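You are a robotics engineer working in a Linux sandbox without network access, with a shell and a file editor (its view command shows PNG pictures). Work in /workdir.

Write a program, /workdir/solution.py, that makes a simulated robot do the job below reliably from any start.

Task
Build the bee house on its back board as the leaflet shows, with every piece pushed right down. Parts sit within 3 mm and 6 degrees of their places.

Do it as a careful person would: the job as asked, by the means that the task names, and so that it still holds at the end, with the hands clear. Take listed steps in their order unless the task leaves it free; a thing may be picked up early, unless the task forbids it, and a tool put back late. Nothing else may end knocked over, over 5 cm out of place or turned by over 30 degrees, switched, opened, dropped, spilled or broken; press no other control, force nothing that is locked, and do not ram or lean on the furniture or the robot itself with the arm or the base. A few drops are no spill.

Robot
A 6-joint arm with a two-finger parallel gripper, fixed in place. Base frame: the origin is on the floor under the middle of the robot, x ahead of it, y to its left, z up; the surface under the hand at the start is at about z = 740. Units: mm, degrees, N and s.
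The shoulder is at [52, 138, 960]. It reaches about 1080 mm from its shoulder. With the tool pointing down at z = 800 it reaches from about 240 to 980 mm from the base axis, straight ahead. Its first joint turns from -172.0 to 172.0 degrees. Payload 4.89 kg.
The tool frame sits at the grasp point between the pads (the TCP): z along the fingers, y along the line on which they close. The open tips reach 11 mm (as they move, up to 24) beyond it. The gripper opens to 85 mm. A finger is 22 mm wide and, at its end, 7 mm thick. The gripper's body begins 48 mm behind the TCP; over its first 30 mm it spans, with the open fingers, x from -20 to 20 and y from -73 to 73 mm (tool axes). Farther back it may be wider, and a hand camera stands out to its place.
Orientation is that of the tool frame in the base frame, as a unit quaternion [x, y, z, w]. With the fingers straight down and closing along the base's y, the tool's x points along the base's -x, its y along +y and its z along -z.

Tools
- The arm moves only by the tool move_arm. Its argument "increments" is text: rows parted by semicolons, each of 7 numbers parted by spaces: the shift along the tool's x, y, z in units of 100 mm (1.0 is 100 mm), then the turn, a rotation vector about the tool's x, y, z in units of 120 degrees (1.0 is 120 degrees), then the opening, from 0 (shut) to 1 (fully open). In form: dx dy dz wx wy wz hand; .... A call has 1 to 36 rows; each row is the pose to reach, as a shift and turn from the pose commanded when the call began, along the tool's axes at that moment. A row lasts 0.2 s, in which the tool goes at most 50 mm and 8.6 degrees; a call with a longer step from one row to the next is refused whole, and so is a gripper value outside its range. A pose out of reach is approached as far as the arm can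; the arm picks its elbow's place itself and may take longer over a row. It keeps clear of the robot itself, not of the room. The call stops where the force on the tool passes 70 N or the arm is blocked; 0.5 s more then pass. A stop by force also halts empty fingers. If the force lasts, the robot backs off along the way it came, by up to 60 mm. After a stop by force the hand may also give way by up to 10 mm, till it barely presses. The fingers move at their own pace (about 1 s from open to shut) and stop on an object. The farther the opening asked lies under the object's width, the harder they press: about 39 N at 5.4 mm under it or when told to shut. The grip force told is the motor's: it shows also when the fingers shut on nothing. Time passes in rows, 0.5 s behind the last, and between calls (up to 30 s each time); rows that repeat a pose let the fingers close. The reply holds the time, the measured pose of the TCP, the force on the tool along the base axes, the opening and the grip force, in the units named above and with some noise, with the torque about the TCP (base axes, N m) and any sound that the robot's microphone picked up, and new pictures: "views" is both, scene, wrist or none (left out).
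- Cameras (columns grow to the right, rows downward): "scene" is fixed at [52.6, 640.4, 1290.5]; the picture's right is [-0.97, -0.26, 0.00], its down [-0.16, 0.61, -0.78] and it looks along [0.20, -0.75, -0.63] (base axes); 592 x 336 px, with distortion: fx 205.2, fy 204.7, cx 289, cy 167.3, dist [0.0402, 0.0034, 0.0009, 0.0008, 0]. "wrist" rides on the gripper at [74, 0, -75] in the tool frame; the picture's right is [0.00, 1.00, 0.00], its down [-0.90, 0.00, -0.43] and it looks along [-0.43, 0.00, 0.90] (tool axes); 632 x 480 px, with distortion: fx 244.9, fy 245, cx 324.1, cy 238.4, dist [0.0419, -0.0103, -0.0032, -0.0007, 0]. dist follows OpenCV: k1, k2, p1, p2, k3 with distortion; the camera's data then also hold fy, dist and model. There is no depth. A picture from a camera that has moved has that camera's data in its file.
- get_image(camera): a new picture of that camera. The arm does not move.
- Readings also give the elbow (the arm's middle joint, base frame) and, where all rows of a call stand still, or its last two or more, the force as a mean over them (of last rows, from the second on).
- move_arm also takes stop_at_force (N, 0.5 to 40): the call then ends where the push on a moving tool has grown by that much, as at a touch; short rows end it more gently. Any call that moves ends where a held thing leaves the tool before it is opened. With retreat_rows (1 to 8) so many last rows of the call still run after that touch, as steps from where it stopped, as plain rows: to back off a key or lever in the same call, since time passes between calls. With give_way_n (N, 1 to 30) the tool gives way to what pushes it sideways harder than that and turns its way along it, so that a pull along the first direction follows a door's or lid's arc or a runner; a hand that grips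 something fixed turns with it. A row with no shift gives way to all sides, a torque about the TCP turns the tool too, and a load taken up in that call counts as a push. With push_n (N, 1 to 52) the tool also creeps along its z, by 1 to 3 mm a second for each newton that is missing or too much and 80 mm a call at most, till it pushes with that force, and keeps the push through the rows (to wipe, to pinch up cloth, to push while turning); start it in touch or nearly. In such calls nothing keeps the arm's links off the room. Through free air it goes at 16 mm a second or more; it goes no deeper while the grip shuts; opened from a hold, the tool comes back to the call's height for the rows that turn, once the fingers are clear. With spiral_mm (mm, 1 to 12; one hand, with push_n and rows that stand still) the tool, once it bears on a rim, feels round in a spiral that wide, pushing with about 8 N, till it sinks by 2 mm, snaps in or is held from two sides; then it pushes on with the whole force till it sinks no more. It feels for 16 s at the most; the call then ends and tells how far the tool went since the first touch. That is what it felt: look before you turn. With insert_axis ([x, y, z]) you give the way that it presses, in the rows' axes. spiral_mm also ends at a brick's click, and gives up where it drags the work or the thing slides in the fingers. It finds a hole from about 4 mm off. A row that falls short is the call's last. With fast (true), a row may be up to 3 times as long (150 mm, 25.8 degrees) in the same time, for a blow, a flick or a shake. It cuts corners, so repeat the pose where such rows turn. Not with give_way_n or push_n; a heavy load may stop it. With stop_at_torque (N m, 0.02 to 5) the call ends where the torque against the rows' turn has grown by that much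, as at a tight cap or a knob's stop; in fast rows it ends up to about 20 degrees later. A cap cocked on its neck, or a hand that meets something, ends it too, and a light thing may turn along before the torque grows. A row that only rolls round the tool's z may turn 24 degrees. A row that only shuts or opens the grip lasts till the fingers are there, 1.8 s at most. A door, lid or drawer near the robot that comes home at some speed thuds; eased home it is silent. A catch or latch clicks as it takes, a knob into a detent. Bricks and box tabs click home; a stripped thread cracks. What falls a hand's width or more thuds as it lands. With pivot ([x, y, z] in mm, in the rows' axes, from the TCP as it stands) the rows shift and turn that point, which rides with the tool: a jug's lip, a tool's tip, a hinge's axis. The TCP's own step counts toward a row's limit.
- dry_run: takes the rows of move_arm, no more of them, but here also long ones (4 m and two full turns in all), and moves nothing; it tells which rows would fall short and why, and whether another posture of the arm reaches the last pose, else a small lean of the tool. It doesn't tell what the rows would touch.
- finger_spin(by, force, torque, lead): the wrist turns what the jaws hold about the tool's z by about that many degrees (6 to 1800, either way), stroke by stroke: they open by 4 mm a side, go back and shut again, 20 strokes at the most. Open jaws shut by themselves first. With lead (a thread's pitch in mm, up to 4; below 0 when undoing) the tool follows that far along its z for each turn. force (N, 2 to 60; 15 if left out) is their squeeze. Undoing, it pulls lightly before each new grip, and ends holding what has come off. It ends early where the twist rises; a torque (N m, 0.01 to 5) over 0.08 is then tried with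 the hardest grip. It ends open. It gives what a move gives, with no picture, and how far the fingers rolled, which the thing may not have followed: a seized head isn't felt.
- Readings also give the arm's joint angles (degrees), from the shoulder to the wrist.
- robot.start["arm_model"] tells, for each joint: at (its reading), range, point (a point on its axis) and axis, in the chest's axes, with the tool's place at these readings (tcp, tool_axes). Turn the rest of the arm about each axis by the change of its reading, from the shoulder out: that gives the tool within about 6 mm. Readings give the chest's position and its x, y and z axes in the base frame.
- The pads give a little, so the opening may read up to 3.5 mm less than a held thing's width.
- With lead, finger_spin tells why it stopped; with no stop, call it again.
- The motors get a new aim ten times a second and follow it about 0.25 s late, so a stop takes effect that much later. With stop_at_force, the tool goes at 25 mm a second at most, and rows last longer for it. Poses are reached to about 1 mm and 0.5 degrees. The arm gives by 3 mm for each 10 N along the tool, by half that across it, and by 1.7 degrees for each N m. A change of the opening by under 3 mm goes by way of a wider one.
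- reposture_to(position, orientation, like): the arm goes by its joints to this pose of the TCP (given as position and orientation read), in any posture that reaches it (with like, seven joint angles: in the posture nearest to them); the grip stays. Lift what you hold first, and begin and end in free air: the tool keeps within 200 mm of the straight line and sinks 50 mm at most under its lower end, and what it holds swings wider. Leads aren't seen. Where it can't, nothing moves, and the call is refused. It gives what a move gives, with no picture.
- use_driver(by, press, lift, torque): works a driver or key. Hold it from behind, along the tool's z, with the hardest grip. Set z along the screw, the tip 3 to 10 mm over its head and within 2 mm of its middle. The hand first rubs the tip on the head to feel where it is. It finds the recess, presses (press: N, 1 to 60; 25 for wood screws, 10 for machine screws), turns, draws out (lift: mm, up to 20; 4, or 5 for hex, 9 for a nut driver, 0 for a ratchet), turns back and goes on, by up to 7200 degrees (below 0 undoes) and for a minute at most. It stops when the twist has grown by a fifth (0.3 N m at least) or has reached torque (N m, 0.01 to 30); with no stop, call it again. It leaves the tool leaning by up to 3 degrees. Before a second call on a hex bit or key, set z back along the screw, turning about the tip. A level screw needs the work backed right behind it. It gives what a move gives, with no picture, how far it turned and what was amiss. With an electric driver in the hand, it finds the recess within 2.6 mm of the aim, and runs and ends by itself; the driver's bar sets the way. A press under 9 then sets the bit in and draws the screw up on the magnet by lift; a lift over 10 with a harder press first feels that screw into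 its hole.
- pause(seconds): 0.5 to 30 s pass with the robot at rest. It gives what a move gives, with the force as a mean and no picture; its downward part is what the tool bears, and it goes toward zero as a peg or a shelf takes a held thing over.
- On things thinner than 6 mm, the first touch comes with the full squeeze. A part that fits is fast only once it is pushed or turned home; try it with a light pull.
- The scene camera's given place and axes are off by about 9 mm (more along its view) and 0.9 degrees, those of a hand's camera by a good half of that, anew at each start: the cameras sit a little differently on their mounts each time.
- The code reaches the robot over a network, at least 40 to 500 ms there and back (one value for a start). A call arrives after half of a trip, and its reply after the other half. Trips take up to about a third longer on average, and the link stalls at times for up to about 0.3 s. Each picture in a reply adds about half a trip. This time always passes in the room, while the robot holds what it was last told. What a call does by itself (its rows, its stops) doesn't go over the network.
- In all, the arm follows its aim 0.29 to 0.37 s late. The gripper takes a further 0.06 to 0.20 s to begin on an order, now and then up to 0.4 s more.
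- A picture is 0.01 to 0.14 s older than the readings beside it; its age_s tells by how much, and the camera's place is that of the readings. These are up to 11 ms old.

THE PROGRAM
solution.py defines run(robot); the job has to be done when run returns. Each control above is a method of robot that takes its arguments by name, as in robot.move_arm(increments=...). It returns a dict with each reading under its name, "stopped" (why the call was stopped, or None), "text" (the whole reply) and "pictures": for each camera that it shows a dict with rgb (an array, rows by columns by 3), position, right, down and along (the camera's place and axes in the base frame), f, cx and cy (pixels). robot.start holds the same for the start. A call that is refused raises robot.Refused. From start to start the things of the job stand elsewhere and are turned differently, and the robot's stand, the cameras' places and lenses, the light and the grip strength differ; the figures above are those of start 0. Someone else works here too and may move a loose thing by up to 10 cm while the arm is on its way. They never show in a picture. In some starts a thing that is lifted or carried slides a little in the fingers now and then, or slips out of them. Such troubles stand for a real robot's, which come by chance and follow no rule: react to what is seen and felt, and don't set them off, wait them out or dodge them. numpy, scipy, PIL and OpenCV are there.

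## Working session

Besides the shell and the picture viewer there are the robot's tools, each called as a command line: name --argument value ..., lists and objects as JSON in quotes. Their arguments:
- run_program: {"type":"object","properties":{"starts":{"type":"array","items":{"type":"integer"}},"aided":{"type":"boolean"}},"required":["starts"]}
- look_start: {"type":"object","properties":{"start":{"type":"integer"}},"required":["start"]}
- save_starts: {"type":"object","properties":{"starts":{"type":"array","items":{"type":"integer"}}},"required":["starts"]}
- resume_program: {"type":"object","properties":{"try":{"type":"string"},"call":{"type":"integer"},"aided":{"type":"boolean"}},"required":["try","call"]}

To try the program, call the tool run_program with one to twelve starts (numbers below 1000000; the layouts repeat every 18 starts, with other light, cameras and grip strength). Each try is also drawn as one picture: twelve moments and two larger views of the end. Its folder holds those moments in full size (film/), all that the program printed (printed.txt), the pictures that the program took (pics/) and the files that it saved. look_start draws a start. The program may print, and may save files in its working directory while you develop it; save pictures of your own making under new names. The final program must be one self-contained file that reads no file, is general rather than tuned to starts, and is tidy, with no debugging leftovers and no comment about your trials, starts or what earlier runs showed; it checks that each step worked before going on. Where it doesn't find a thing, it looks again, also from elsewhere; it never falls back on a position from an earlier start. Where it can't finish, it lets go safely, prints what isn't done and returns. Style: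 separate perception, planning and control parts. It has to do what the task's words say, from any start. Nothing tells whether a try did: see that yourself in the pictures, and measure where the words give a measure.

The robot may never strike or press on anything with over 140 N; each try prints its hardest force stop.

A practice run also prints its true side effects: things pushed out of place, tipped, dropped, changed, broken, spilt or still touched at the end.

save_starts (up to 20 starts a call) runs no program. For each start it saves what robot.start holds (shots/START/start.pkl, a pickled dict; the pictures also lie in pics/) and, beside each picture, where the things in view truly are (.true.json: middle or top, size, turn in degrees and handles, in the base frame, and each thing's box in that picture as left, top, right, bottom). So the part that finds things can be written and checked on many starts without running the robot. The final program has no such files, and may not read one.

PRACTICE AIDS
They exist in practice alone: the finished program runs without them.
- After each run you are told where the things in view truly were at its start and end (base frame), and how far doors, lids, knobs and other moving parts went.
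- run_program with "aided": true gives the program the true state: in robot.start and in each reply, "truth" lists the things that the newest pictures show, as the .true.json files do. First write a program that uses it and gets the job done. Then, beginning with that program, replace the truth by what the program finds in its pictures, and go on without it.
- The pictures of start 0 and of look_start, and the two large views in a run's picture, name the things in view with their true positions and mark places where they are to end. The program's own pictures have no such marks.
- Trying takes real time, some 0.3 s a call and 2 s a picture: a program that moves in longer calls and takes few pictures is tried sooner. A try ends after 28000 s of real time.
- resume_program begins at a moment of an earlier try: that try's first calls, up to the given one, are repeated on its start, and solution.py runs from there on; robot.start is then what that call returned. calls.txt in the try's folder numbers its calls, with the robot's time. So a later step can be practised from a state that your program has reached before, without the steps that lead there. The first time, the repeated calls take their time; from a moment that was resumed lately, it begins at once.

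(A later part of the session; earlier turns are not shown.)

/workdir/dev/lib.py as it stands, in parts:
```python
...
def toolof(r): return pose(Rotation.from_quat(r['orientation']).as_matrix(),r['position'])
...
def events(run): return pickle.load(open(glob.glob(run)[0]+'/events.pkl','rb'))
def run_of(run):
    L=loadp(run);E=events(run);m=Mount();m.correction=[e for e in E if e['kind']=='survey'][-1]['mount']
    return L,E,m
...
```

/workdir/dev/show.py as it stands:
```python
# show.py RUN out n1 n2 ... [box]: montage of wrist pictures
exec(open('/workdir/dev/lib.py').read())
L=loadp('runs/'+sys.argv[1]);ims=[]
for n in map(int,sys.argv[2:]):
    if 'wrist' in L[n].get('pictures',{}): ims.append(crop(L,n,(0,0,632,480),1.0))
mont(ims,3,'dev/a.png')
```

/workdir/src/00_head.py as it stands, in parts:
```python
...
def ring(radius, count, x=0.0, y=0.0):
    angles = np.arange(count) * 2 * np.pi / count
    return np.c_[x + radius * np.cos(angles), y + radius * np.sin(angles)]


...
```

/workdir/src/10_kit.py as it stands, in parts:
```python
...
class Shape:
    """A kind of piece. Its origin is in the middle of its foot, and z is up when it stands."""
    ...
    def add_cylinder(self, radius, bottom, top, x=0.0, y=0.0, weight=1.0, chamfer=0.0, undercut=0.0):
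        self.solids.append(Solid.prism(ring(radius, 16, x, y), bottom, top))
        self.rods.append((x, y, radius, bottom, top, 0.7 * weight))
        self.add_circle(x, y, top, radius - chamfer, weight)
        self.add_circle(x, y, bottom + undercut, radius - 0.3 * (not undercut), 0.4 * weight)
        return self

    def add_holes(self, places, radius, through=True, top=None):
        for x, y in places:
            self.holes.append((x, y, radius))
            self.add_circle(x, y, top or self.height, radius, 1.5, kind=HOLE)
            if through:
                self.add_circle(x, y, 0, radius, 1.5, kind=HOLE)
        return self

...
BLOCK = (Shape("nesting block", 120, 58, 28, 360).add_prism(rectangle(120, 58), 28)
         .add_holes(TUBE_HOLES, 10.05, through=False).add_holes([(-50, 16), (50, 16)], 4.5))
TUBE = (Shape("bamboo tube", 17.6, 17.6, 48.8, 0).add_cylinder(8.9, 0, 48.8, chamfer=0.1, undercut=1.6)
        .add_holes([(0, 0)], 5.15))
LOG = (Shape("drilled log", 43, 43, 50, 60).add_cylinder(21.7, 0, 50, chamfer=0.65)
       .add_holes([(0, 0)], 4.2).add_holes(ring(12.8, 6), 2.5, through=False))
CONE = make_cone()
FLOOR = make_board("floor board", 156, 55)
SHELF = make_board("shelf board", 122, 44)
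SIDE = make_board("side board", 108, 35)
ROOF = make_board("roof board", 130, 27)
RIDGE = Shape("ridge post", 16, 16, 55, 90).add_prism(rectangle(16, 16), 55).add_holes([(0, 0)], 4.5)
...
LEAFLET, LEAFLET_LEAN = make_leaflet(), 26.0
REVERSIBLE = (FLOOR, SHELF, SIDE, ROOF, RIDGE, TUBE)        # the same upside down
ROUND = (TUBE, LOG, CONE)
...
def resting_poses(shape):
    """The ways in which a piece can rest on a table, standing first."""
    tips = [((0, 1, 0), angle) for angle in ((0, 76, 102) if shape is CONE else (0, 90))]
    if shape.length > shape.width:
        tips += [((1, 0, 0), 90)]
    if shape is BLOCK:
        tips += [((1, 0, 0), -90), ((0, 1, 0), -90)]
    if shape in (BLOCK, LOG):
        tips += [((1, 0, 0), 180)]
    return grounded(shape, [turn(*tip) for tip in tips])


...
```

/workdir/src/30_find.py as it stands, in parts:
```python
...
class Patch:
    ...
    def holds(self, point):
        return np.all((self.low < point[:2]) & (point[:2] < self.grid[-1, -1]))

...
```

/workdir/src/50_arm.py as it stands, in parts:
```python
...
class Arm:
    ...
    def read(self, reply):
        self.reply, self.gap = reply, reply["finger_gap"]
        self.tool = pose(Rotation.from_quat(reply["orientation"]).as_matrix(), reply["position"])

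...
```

View /workdir/dev/a.png

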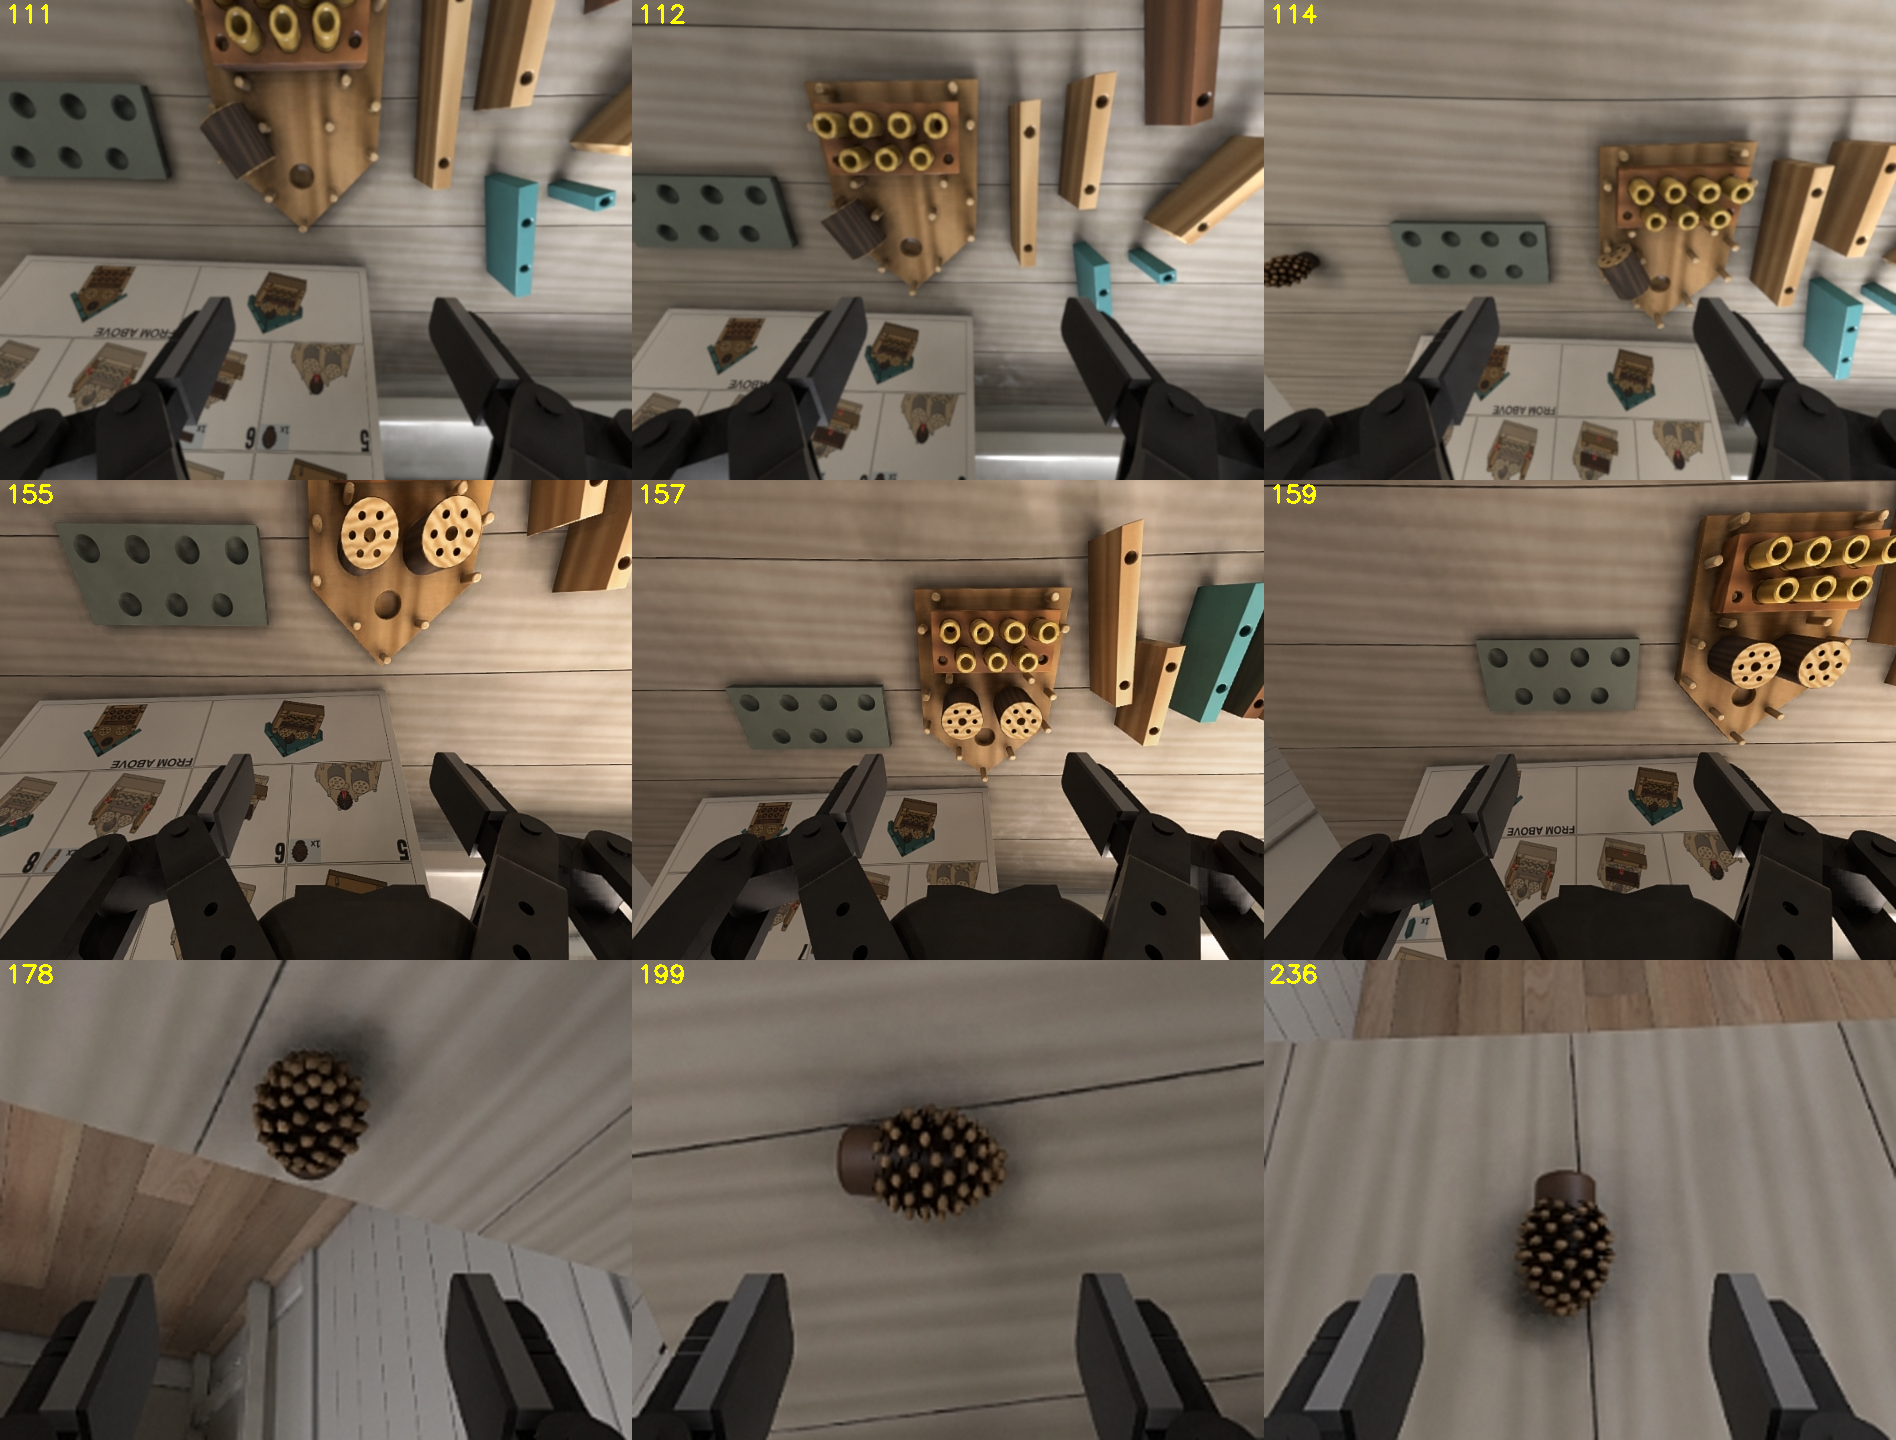

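```bash
cd /workdir && awk '/^320 /,/^337 /' runs/013_start63/trace.txt | cut -c1-330; python3 dev/show.py 013_start63 325 328 330 333 335 338; grep -c "NOT SEEN" runs/01[013]_*/trace.txt | grep -v ":0"
```

```text
320 t=1028.6 n=7 {} p=[802.2, 287.3, 857.9] F=[-0.5, 0.4, 0.8] gap=26.3 g=0.1  
   # house q 0.64 913.70
   # after True [ 0.54 -0.    0.3   0.  ] 0.93
   # ===== right roof
   # plan roof board [679.37 670.13 767.68] hold [-7.84 -0.   56.01] lean 0.00 gap 40 to [776.34 192.97 758.18] [ 0.   19.5   1.11] 1.31
321 t=1032.7 n=13 {} p=[667.9, 666.5, 865.0] F=[-0.6, -0.5, -0.3] gap=40.3 g=0.0  
322 t=1036.3 n=14 {'stop_at_force': 6.0} p=[668.5, 667.6, 812.7] F=[0.2, -0.3, 0.7] gap=40.3 g=0.0  
323 t=1037.9 n=4 {'stop_at_force': 6.0} p=[672.7, 669.1, 794.5] F=[-0.4, 1.2, 0.6] gap=40.3 g=0.2  
324 t=1039.5 n=1 {} p=[672.7, 669.2, 794.6] F=[-0.1, -0.2, 0.1] gap=16.0 g=32.8  
   # took moved [0.36 0.   0.  ] q 0.88 miss [ 0.76  0.   -1.59]
325 t=1045.9 n=28 {} p=[772.6, 189.0, 888.6] F=[-1.1, -0.4, -0.3] gap=16.0 g=33.0  
   # hold [ 0.52  0.2  -1.05] [ 0.13 -0.42  0.09]
   # place [0.68 1.16 0.  ] 0.39 carrier q 0.93 41.80
326 t=1049.3 n=10 {'stop_at_force': 6.0} p=[773.0, 187.3, 849.0] F=[-2.3, -1.6, 3.2] gap=16.0 g=33.0  
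327 t=1050.7 n=4 {'stop_at_force': 6.0} p=[771.5, 190.8, 845.5] F=[-0.2, -1.5, 1.0] gap=16.0 g=33.3 stopped in row 4: the force on the tool changed by as much a 
328 t=1051.9 n=2 {} p=[770.9, 192.1, 845.4] F=[-0.5, -1.1, 2.3] gap=16.0 g=33.3  
   # place [ 0.06 -0.03  0.  ] 0.10 carrier q 0.89 26.20
329 t=1065.0 n=3 {'push_n': 9.0, 'spiral_mm': 4} p=[765.9, 190.2, 839.1] F=[0.2, -0.5, -0.1] gap=16.0 g=33.4 stopped in row 3: it sank and bears again, or is held from t the tool went since the first touch: [-5.3, -2.1, -6.1]
   # lowered None [-5.87 -0.31 27.51]
330 t=1067.5 n=8 {} p=[771.7, 190.8, 887.2] F=[0.1, 0.0, 0.3] gap=16.0 g=32.8  
   # hold NOT SEEN
   # place [4.23 4.04 0.  ] 1.57 carrier q 0.87 36.30
331 t=1070.8 n=10 {'stop_at_force': 6.0} p=[775.7, 191.7, 847.7] F=[-0.5, 0.9, -0.6] gap=16.0 g=32.9  
332 t=1072.3 n=4 {'stop_at_force': 6.0} p=[774.9, 193.8, 844.7] F=[-0.9, 0.6, -0.5] gap=16.0 g=32.9 stopped in row 4: the force on the tool changed by as much a 
333 t=1073.5 n=2 {} p=[774.9, 193.8, 844.7] F=[-0.9, 0.4, 0.3] gap=16.0 g=33.1  
   # place [0.37 0.59 0.  ] 0.10 carrier q 0.85 25.80
334 t=1088.5 n=3 {'push_n': 9.0, 'spiral_mm': 4} p=[772.3, 199.3, 829.4] F=[1.2, -1.1, 0.7] gap=16.0 g=32.8 stopped in row 3: it sank and bears again, or is held from t the tool went since the first touch: [-3.1, 5.2, -15.4]
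   # lowered None [-3.87  4.93 17.81]
   # set down [575.    75.   740.18]
335 t=1092.7 n=17 {} p=[569.3, 74.8, 886.9] F=[-0.5, 0.4, -1.4] gap=16.0 g=32.3  
   # hold NOT SEEN
336 t=1096.4 n=26 {'stop_at_force': 4} p=[568.7, 74.2, 834.9] F=[0.1, 0.2, 1.9] gap=16.0 g=32.8 stopped in row 14: the force on the tool changed by as much  
   # SETBACK something is in the way on the table [575.    75.   740.18]
337 t=1099.8 n=13 {} p=[676.0, 107.5, 949.4] F=[0.6, 0.3, -1.4] gap=16.0 g=32.3  
runs/010_start40/trace.txt:1
runs/011_start49/trace.txt:1
runs/011_start53/trace.txt:1
runs/011_start54/trace.txt:1
runs/011_start59/trace.txt:2
runs/011_start61/trace.txt:1
runs/013_start63/trace.txt:7
runs/013_start65/trace.txt:1
runs/013_start67/trace.txt:5
runs/013_start68/trace.txt:4
```

View /workdir/dev/a.png

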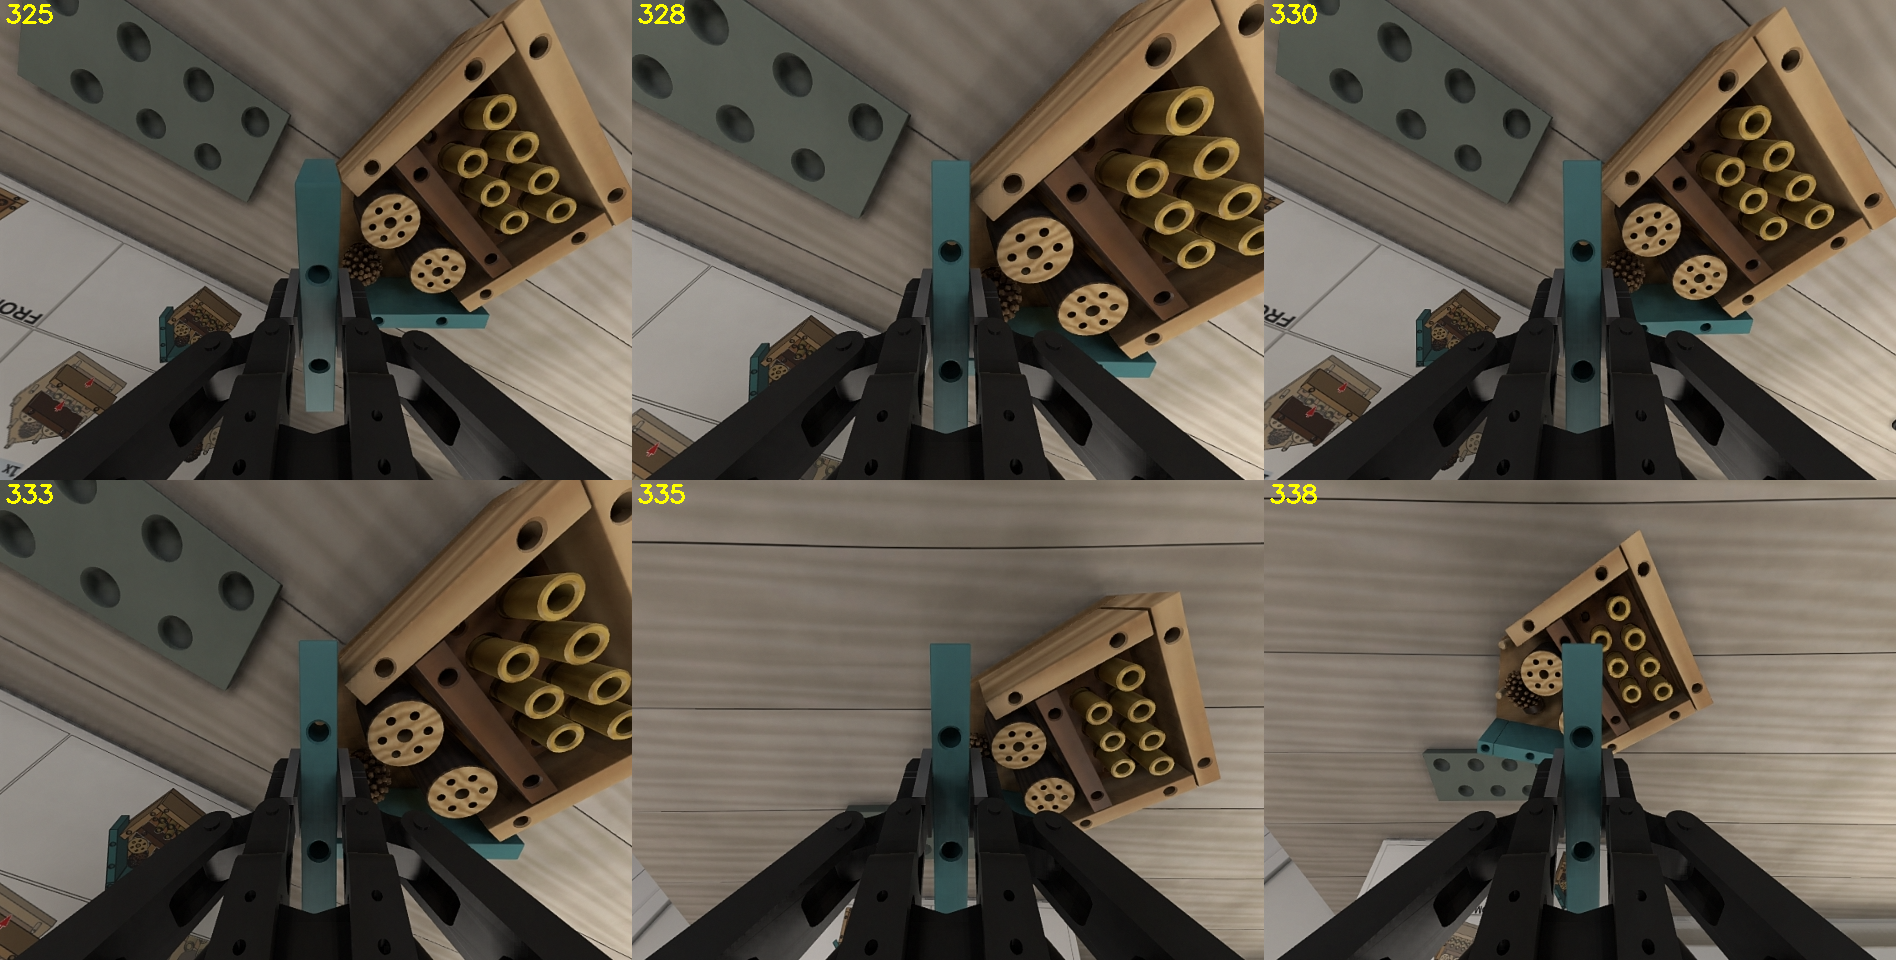

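```bash
cd /workdir && python3 - <<'EOF'
p='src/10_kit.py';s=open(p).read()
s=s.replace('''LOG = (Shape("drilled log", 43, 43, 50, 60).add_cylinder(21.7, 0, 50, chamfer=0.65)
       .add_holes([(0, 0)], 4.2).add_holes(ring(12.8, 6), 2.5, through=False))''','''LOG = (Shape("drilled log", 43, 43, 50, 60).add_cylinder(21.7, 0, 50, chamfer=0.65)
       .add_holes([(0, 0)], 4.2).add_holes(ring(12.8, 6), 2.5))''')
s=s.replace("REVERSIBLE = (FLOOR, SHELF, SIDE, ROOF, RIDGE, TUBE)        # the same upside down","REVERSIBLE = (FLOOR, SHELF, SIDE, ROOF, RIDGE, TUBE, LOG)   # the same upside down")
s=s.replace('''        tips += [((1, 0, 0), -90), ((0, 1, 0), -90)]
    if shape in (BLOCK, LOG):
        tips += [((1, 0, 0), 180)]
''','''        tips += [((1, 0, 0), -90), ((0, 1, 0), -90), ((1, 0, 0), 180)]
''')
open(p,'w').write(s)
EOF
cat > dev/t24.py <<'EOF'
exec(open('/workdir/dev/lib.py').read())
# collects all logged holds
out=[]
for r in sorted(glob.glob('runs/01[13]_*')):
    if not os.path.exists(r+'/events.pkl'): continue
    try: L,E,m=run_of(r)
    except Exception: continue
    for e in E:
        if e['kind']=='hold':
            d=L[e['n']];T=toolof(d);c=[t for t in d.get('truth',[]) if t['name']==e['shape']]
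            c=min(c,key=lambda t:np.linalg.norm(np.array(t['centre'])-T[:3,3])) if c else None
            if c and np.linalg.norm(np.array(c['centre'])-T[:3,3])>110: c=None
            d={k:d[k] for k in('pictures','finger_gap','position','orientation')}
            out.append((r[5:],e['n'],e['shape'],e['before'],e['after'],d,m.correction,c))
    for n,d in enumerate(L):
        if r.endswith('63') and 170<n<240:
            for t in d.get('truth',[]):
                if 'cone' in t['name']: print(n,t['centre'],t['tilt'],t['yaw'])
pickle.dump(out,open('dev/holds.pkl','wb'));print(len(out))
EOF
python3 dev/t24.py | tail -40
```

```text
316
```

```bash
cd /workdir && wc -l src/*.py && cat src/00_head.py src/10_kit.py
```

```text
  123 src/00_head.py
  296 src/10_kit.py
  244 src/20_vision.py
  308 src/30_find.py
  188 src/35_scene.py
  336 src/40_plan.py
   79 src/50_arm.py
  362 src/60_job.py
 1936 total
"""Builds the bee house on its back board, step by step as the leaflet shows.

Parts of the program:
  kit         the shapes of the pieces and their places in the house
  perception  wrist pictures, edge fitting, camera calibration, finding things
  planning    reach, clearance of the hand, grasps, free places on the table
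  control     arm motions
  job         the leaflet's steps, each with its check and its recovery

Lengths are in mm, angles in degrees, forces in N. A pose is a 4 x 4 matrix.
"""
import collections
import functools
import itertools

import cv2
import numpy as np
from scipy import fft, ndimage
from scipy.spatial.transform import Rotation

UP = np.array([0.0, 0.0, 1.0])


# ======================================================================================
# Geometry
# ======================================================================================

def unit(v):
    return v / (np.linalg.norm(v, axis=-1, keepdims=True) + 1e-12)


def wrap(angle, period=360.0):
    return (angle + period / 2) % period - period / 2


def turn(axis, angle):
    return cv2.Rodrigues(np.radians(np.asarray(axis, float) * angle))[0]


def pose(rotation=None, position=(0, 0, 0)):
    result = np.eye(4)
    if rotation is not None:
        result[:3, :3] = rotation
    result[:3, 3] = position
    return result


def flat_pose(x, y, z, yaw=0.0):
    return pose(turn(UP, yaw), (x, y, z))


def inverse(frame):
    return pose(frame[:3, :3].T, -frame[:3, :3].T @ frame[:3, 3])


def apply(frame, points):
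    return np.asarray(points, float) @ frame[:3, :3].T + frame[:3, 3]


def shifted(frame, offset):
    return pose(frame[:3, :3], frame[:3, 3] + offset)


def about(pivot, rotation):
    """The motion that turns about a point."""
    return pose(rotation, pivot - rotation @ pivot)


def yaw_of(frame):
    return np.degrees(np.arctan2(frame[1, 0], frame[0, 0]))


def angle_between(a, b):
    return np.degrees(np.arccos(np.clip(np.dot(unit(a), unit(b)), -1, 1)))


def rotation_vector(rotation):
    return Rotation.from_matrix(rotation).as_rotvec(degrees=True)


def rectangle(length, width, x=0.0, y=0.0):
    return np.array([(-1, -1), (1, -1), (1, 1), (-1, 1)]) * (length / 2, width / 2) + (x, y)


def ring(radius, count, x=0.0, y=0.0):
    angles = np.arange(count) * 2 * np.pi / count
    return np.c_[x + radius * np.cos(angles), y + radius * np.sin(angles)]


class Solid:
    """A convex body, as the planes that bound it, and a ball that holds it."""

    def __init__(self, normals, offsets, centre, radius):
        self.normals, self.offsets, self.centre, self.radius = normals, offsets, centre, radius

    @classmethod
    def prism(cls, outline, bottom, top):
        sides = np.roll(outline, -1, axis=0) - outline
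        normals = unit(np.c_[sides[:, 1], -sides[:, 0]])
        middle = outline.mean(axis=0)
        radius = np.hypot(np.linalg.norm(outline - middle, axis=1).max(), (top - bottom) / 2)
        return cls(np.vstack([np.c_[normals, np.zeros(len(normals))], UP, -UP]),
                   np.r_[(normals * outline).sum(axis=1), top, -bottom],
                   np.r_[middle, (bottom + top) / 2], radius)

    def moved(self, frame):
        normals = self.normals @ frame[:3, :3].T
        return Solid(normals, self.offsets + normals @ frame[:3, 3], apply(frame, self.centre), self.radius)

    def distance(self, points):
        """A lower bound of each point's distance; negative inside."""
        return (points @ self.normals.T - self.offsets).max(axis=-1)

    def hides(self, points, eye, margin):
        """Tells for each point whether the solid, grown by margin, lies between it and the eye."""
        outside = points @ self.normals.T - self.offsets - margin
        rate = (eye - points) @ self.normals.T
        with np.errstate(divide="ignore", invalid="ignore"):
            crossing = -outside / rate
        enters = np.where(rate < 0, crossing, 0).max(axis=1)
        leaves = np.where(rate > 0, crossing, 1).min(axis=1)
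        return np.maximum(enters, 0) < np.minimum(leaves, 1)


# ======================================================================================
# The kit
# ======================================================================================

BACK_THICKNESS = 18.0
PEG_HEIGHT = 22.0
HOUSE_HEIGHT = 73.0
SOCKET = (0.0, 168.0)
HOLE_FLOOR = 6.0                    # the floor of the block's big holes, over its foot
SOCKET_FLOOR = 10.0
RACK_FLOOR = 4.0
PLAIN, HOLE, ROUGH = range(3)       # kinds of edges: any step, dark inside, dark and ragged inside
TUBE_HOLES = [(-28, 12.5), (0, 12.5), (28, 12.5), (-42, -12.5), (-14, -12.5), (14, -12.5), (42, -12.5)]


class Shape:
    """A kind of piece. Its origin is in the middle of its foot, and z is up when it stands."""

    def __init__(self, name, length, width, height, symmetry):
        self.name, self.length, self.width, self.height = name, length, width, height
        self.radius = np.linalg.norm((length, width, height)) / 2
        self.symmetry = symmetry        # the turn about z that leaves it the same; 0 for any
        self.solids, self.holes = [], []
        self.rods, self.ball = [], None     # round surfaces, whose outline depends on the view
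        self.points, self.tangents = np.zeros((0, 3)), np.zeros((0, 3))
        self.kinds, self.weights = np.zeros(0, int), np.zeros(0)

    def add_edge(self, points, tangents, weight, kind=PLAIN):
        self.points = np.vstack([self.points, points])
        self.tangents = np.vstack([self.tangents, np.broadcast_to(tangents, points.shape)])
        self.weights = np.r_[self.weights, np.full(len(points), weight)]
        self.kinds = np.r_[self.kinds, np.full(len(points), kind)]

    def add_line(self, start, end, weight, spacing=7.0):
        start, end = np.array(start, float), np.array(end, float)
        count = max(3, int(np.linalg.norm(end - start) / spacing))
        steps = np.arange(1, count + 1)[:, None] / (count + 1)
        self.add_edge(start + steps * (end - start), unit(end - start), weight)

    def add_circle(self, x, y, z, radius, weight, kind=PLAIN):
        spokes = ring(1.0, int(np.clip(2 * radius, 8, 24)))
        flat = np.zeros(len(spokes))
        self.add_edge(np.c_[(x, y) + radius * spokes, flat + z], np.c_[-spokes[:, 1], spokes[:, 0], flat],
                      weight, kind)

    def add_prism(self, outline, top):
        self.solids.append(Solid.prism(outline, 0, top))
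        for a, b in zip(outline, np.roll(outline, -1, axis=0)):
            self.add_line((*a, top), (*b, top), 1.0)
            self.add_line((*a, 0), (*b, 0), 0.4, spacing=12)
            self.add_line((*a, 0), (*a, top), 0.6, spacing=12)
        return self

    def add_cylinder(self, radius, bottom, top, x=0.0, y=0.0, weight=1.0, chamfer=0.0, undercut=0.0):
        self.solids.append(Solid.prism(ring(radius, 16, x, y), bottom, top))
        self.rods.append((x, y, radius, bottom, top, 0.7 * weight))
        self.add_circle(x, y, top, radius - chamfer, weight)
        self.add_circle(x, y, bottom + undercut, radius - 0.3 * (not undercut), 0.4 * weight)
        return self

    def add_holes(self, places, radius, through=True, top=None):
        for x, y in places:
            self.holes.append((x, y, radius))
            self.add_circle(x, y, top or self.height, radius, 1.5, kind=HOLE)
            if through:
                self.add_circle(x, y, 0, radius, 1.5, kind=HOLE)
        return self

    def edges(self, eye):
        """Points on the edges seen from eye (own frame), with tangents, weights and kinds."""
        points, tangents, weights = [self.points], [self.tangents], [self.weights]
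        for x, y, radius, bottom, top, weight in self.rods:
            away = eye[:2] - (x, y)
            if np.linalg.norm(away) > 3 * radius:
                spread = np.arccos(radius / np.linalg.norm(away))
                count = max(2, int((top - bottom) / 8))
                heights = np.linspace(bottom, top, count + 2)[1:-1]
                for angle in np.arctan2(away[1], away[0]) + np.array([-spread, spread]):
                    foot = (x + radius * np.cos(angle), y + radius * np.sin(angle))
                    points.append(np.c_[np.tile(foot, (count, 1)), heights])
                    tangents.append(np.tile(UP, (count, 1)))
                    weights.append(np.full(count, weight))
        kinds = np.r_[self.kinds, np.full(sum(map(len, points[1:])), PLAIN)]
        if self.ball:
            centre, radii = self.ball
            away = (eye - centre) / radii
            far = np.linalg.norm(away)
            first = unit(np.cross(away, (0.3, 0.9, 0.1)))
            axes = np.array([first, np.cross(away / far, first)])
            spokes = ring(1.0, 40)
            points.append(centre + radii * (away / far ** 2 + np.sqrt(max(1 - far ** -2, 0)) * spokes @ axes))
            tangents.append(unit(radii * (np.c_[-spokes[:, 1], spokes[:, 0]] @ axes)))
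            weights.append(np.ones(len(spokes)))
            kinds = np.r_[kinds, np.full(len(spokes), ROUGH)]
        return np.vstack(points), np.vstack(tangents), np.concatenate(weights), kinds


def make_board(name, length, hole_offset):
    board = Shape(name, length, 16, 55, 180).add_prism(rectangle(length - 0.2, 15.85), 54.9)
    return board.add_holes([(-hole_offset, 0), (hole_offset, 0)], 4.42, top=54.9)


def make_cone():
    cone = Shape("pine cone", 35, 35, 51, 0)
    cone.solids.append(Solid.prism(ring(10.5, 12), 0, 12))
    cone.rods.append((0, 0, 10.5, 0, 9, 1.0))
    cone.add_circle(0, 0, 0, 10.5, 1.0)
    cone.ball = (np.array([0, 0, 28.0]), np.array([17.5, 17.5, 23.0]))
    cone.solids += [Solid.prism(ring(radius, 12), 28 - half, 28 + half)
                    for radius, half in ((16.5, 6), (13.5, 14), (8, 20))]
    return cone


def make_back_board():
    """Its origin is under the middle of the house's lower edge, and y points at the ridge."""
    back = Shape("back board", 156, 230, BACK_THICKNESS, 360)
    back.add_prism(np.array([(-78, 0), (78, 0), (78, 152), (0, 230), (-78, 152)], float), BACK_THICKNESS)
    back.add_holes([SOCKET], 13.3, through=False)
    pairs = [(55, 8), (70, 36), (70, 106), (50, 63.5), (44, 87), (30, 121), (71.07, 147.6), (32.88, 185.8)]
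    for x, y in [(side * x, y) for x, y in pairs for side in (-1, 1)] + [(0, 218.7)]:
        back.add_cylinder(3.7, BACK_THICKNESS, BACK_THICKNESS + PEG_HEIGHT - 0.6, x, y, weight=0.5)
    return back


def make_leaflet():
    """Its origin is in the middle of its lower edge, and y points out of its back."""
    leaflet = Shape("leaflet", 420, 60, 297, 360)
    leaflet.solids.append(Solid.prism(rectangle(430, 60, 0, 30), 0, 300))
    leaflet.add_line((-210, 0, 0), (210, 0, 0), 1.0)
    for x in (-210, 210):
        leaflet.add_line((x, 0, 0), (x, 0, 200), 1.0, spacing=4)
    return leaflet


BACK = make_back_board()
BLOCK = (Shape("nesting block", 120, 58, 28, 360).add_prism(rectangle(120, 58), 28)
         .add_holes(TUBE_HOLES, 10.05, through=False).add_holes([(-50, 16), (50, 16)], 4.5))
TUBE = (Shape("bamboo tube", 17.6, 17.6, 48.8, 0).add_cylinder(8.9, 0, 48.8, chamfer=0.1, undercut=1.6)
        .add_holes([(0, 0)], 5.15))
LOG = (Shape("drilled log", 43, 43, 50, 60).add_cylinder(21.7, 0, 50, chamfer=0.65)
       .add_holes([(0, 0)], 4.2).add_holes(ring(12.8, 6), 2.5))
CONE = make_cone()
FLOOR = make_board("floor board", 156, 55)
SHELF = make_board("shelf board", 122, 44)
SIDE = make_board("side board", 108, 35)
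ROOF = make_board("roof board", 130, 27)
RIDGE = Shape("ridge post", 16, 16, 55, 90).add_prism(rectangle(16, 16), 55).add_holes([(0, 0)], 4.5)
RACK = (Shape("tube rack", 180, 84, 12, 360).add_prism(rectangle(180, 84), 12)
        .add_holes([(23 * k, -23 if k % 2 else 23) for k in range(-3, 4)], 10.5, through=False))
LEAFLET, LEAFLET_LEAN = make_leaflet(), 26.0
REVERSIBLE = (FLOOR, SHELF, SIDE, ROOF, RIDGE, TUBE, LOG)   # the same upside down
ROUND = (TUBE, LOG, CONE)
BUILT_IN = (BLOCK, CONE, RIDGE)     # later pieces shade or hem them in
PIECES = {BLOCK: 1, TUBE: 7, LOG: 2, CONE: 1, FLOOR: 1, SHELF: 1, SIDE: 2, ROOF: 2, RIDGE: 1}


class Body:
    """A thing of some shape at some pose in the base frame."""

    def __init__(self, shape, frame):
        self.shape, self.frame = shape, frame
        self.evidence = 0.0     # how much of its edges the pictures of the last fit should show
        self.quality = 0.0      # the share of that which they did show

    @property
    def middle(self):
        return apply(self.frame, (0, 115 if self.shape is BACK else 0, self.shape.height / 2))

    def solids(self):
        return [solid.moved(self.frame) for solid in self.shape.solids]

    def hull(self):
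        """Points that show how far it reaches."""
        points = self.shape.points
        if self.shape.ball:
            centre, radii = self.shape.ball
            points = np.vstack([points, centre + radii * unit(np.mgrid[-2:3, -2:3, -2:3].reshape(3, -1).T)])
        return apply(self.frame, points)


def solids_of(bodies, but=None):
    return [solid for body in bodies if body is not but for solid in body.solids()]


def twins(shape):
    """The motions that leave a piece the same."""
    turns = [pose(turn(UP, yaw)) for yaw in range(0, 360, shape.symmetry or 15)]
    flip = about(shape.height / 2 * UP, turn((1, 0, 0), 180))
    return turns + [each @ flip for each in turns if shape in REVERSIBLE]


def grounded(shape, rotations):
    """Poses with these rotations that put a piece's middle over the origin and its lowest point on it."""
    bodies = [Body(shape, pose(rotation)) for rotation in rotations]
    return [shifted(body.frame, (*-body.middle[:2], -body.hull()[:, 2].min())) for body in bodies]


def resting_poses(shape):
    """The ways in which a piece can rest on a table, standing first."""
    tips = [((0, 1, 0), angle) for angle in ((0, 76, 102) if shape is CONE else (0, 90))]
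    if shape.length > shape.width:
        tips += [((1, 0, 0), 90)]
    if shape is BLOCK:
        tips += [((1, 0, 0), -90), ((0, 1, 0), -90), ((1, 0, 0), 180)]
    return grounded(shape, [turn(*tip) for tip in tips])


def leaning_poses(shape):
    """A spread of the ways in which a piece can lean on other things."""
    reversible = shape in REVERSIBLE
    if shape.length > shape.width:
        pitches, axis = range(0 if reversible else -24, 37 if reversible else 25, 6), (1, 0, 0)
        rolls = range(0, 180 if reversible else 360, 15)
    else:
        pitches, axis = range(0, 91 if reversible else 181, 15), UP
        rolls = range(0, shape.symmetry or 1, 30)
    return grounded(shape, [turn((0, 1, 0), pitch) @ turn(axis, roll) for pitch in pitches for roll in rolls])


def turns_needed(shape, frame):
    """How many quarter turns in the hand it takes to stand a piece up."""
    x, y, z = frame[2, :3]
    if z > 0.8 or (z < -0.8 and shape in REVERSIBLE):
        return 0
    return 1 if z > -0.8 and (abs(x) > abs(y) or shape.length == shape.width) else 2


# A step puts a piece at a place on its carrier. It meets its pegs or hole at the height entry over
# that place, and passes close neighbours on its way down by keeping aside (in the carrier's axes).
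Step = collections.namedtuple("Step", "name shape carrier place entry aside")


def leaflet_steps():
    def on_pegs(name, shape, u, v, yaw=0.0, aside=(0, 0)):
        return Step(name, shape, BACK, flat_pose(u, v, BACK_THICKNESS, yaw), PEG_HEIGHT, (*aside, 0))

    def in_hole(name, shape, carrier, u, v, floor):
        return Step(name, shape, carrier, flat_pose(u, v, floor), carrier.height - floor, (0, 0, 0))

    sides = (("left", -1), ("right", 1))
    return [on_pegs("nesting block", BLOCK, 0, 47.5),
            *(in_hole(f"bamboo tube {count}", TUBE, BLOCK, u, v, HOLE_FLOOR)
              for count, (u, v) in enumerate(sorted(TUBE_HOLES), 1)),
            *(on_pegs(f"{name} log", LOG, 30 * side, 121) for name, side in sides),
            in_hole("pine cone", CONE, BACK, *SOCKET, SOCKET_FLOOR),
            on_pegs("shelf", SHELF, 0, 87),
            on_pegs("floor", FLOOR, 0, 8),
            *(on_pegs(f"{name} side", SIDE, 70 * side, 71, 90, (2 * side, 1.5)) for name, side in sides),
            on_pegs("ridge post", RIDGE, 0, 218.7, 45),
            *(on_pegs(f"{name} roof", ROOF, 51.97 * side, 166.7, -45 * side, (2.5 * side, -1.5))
              for name, side in sides)]


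STEPS = leaflet_steps()


# The hand, in the tool frame.

FULL_GAP = 85.0


def finger_tip(gap):
    """How far the finger tips reach beyond the tool's origin at this opening."""
    return 24.3 - 13.3 * (gap / FULL_GAP) ** 2.4


def hand_boxes(gap):
    """Opposite corners of finger pads, finger backs, links, knuckles, palm, camera and wrist."""
    tip, half = finger_tip(gap), gap / 2
    finger = ((11, half, half + 7.5, tip - 38, tip), (8, half + 6, half + 11, tip - 8, tip - 3),
              (8, half + 6, half + 14, tip - 38, tip - 8),
              (14, half + 3, half + 22, tip - 52, tip - 32), (18, 0, half + 31, -50, tip - 46),
              (18, 0, 62 + 0.26 * half, -85, -45))
    boxes = [((-x, side * inner, near), (x, side * outer, far))
             for side in (-1, 1) for x, inner, outer, near, far in finger]
    boxes += [((-38, -45, -170), (38, 45, -60)), ((40, -45, -120), (105, 45, -58)),
              ((-50, -50, -300), (50, 50, -170))]
    return np.sort(np.array(boxes, float), axis=1)


def hand_solids(gap):
    """The parts of the hand that the camera can see."""
    return [Solid.prism(rectangle(*(high - low)[:2], *(high + low)[:2] / 2), low[2], high[2])
            for low, high in hand_boxes(gap)[:-2]]


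@functools.lru_cache(maxsize=None)
def hand_points(gap):
    """Points all over the hand's surface, closest together near the finger tips."""
    points = []
    for low, high in hand_boxes(gap):
        counts = np.ceil((high - low) / (4.0 if high[2] > -5 else 12.0 if high[2] > -100 else 25.0)).astype(int) + 1
        grid = np.stack(np.meshgrid(*map(np.linspace, low, high, counts)), axis=-1).reshape(-1, 3)
        points.append(grid[(np.isclose(grid, low) | np.isclose(grid, high)).any(axis=1)])
    return np.vstack(points)
```

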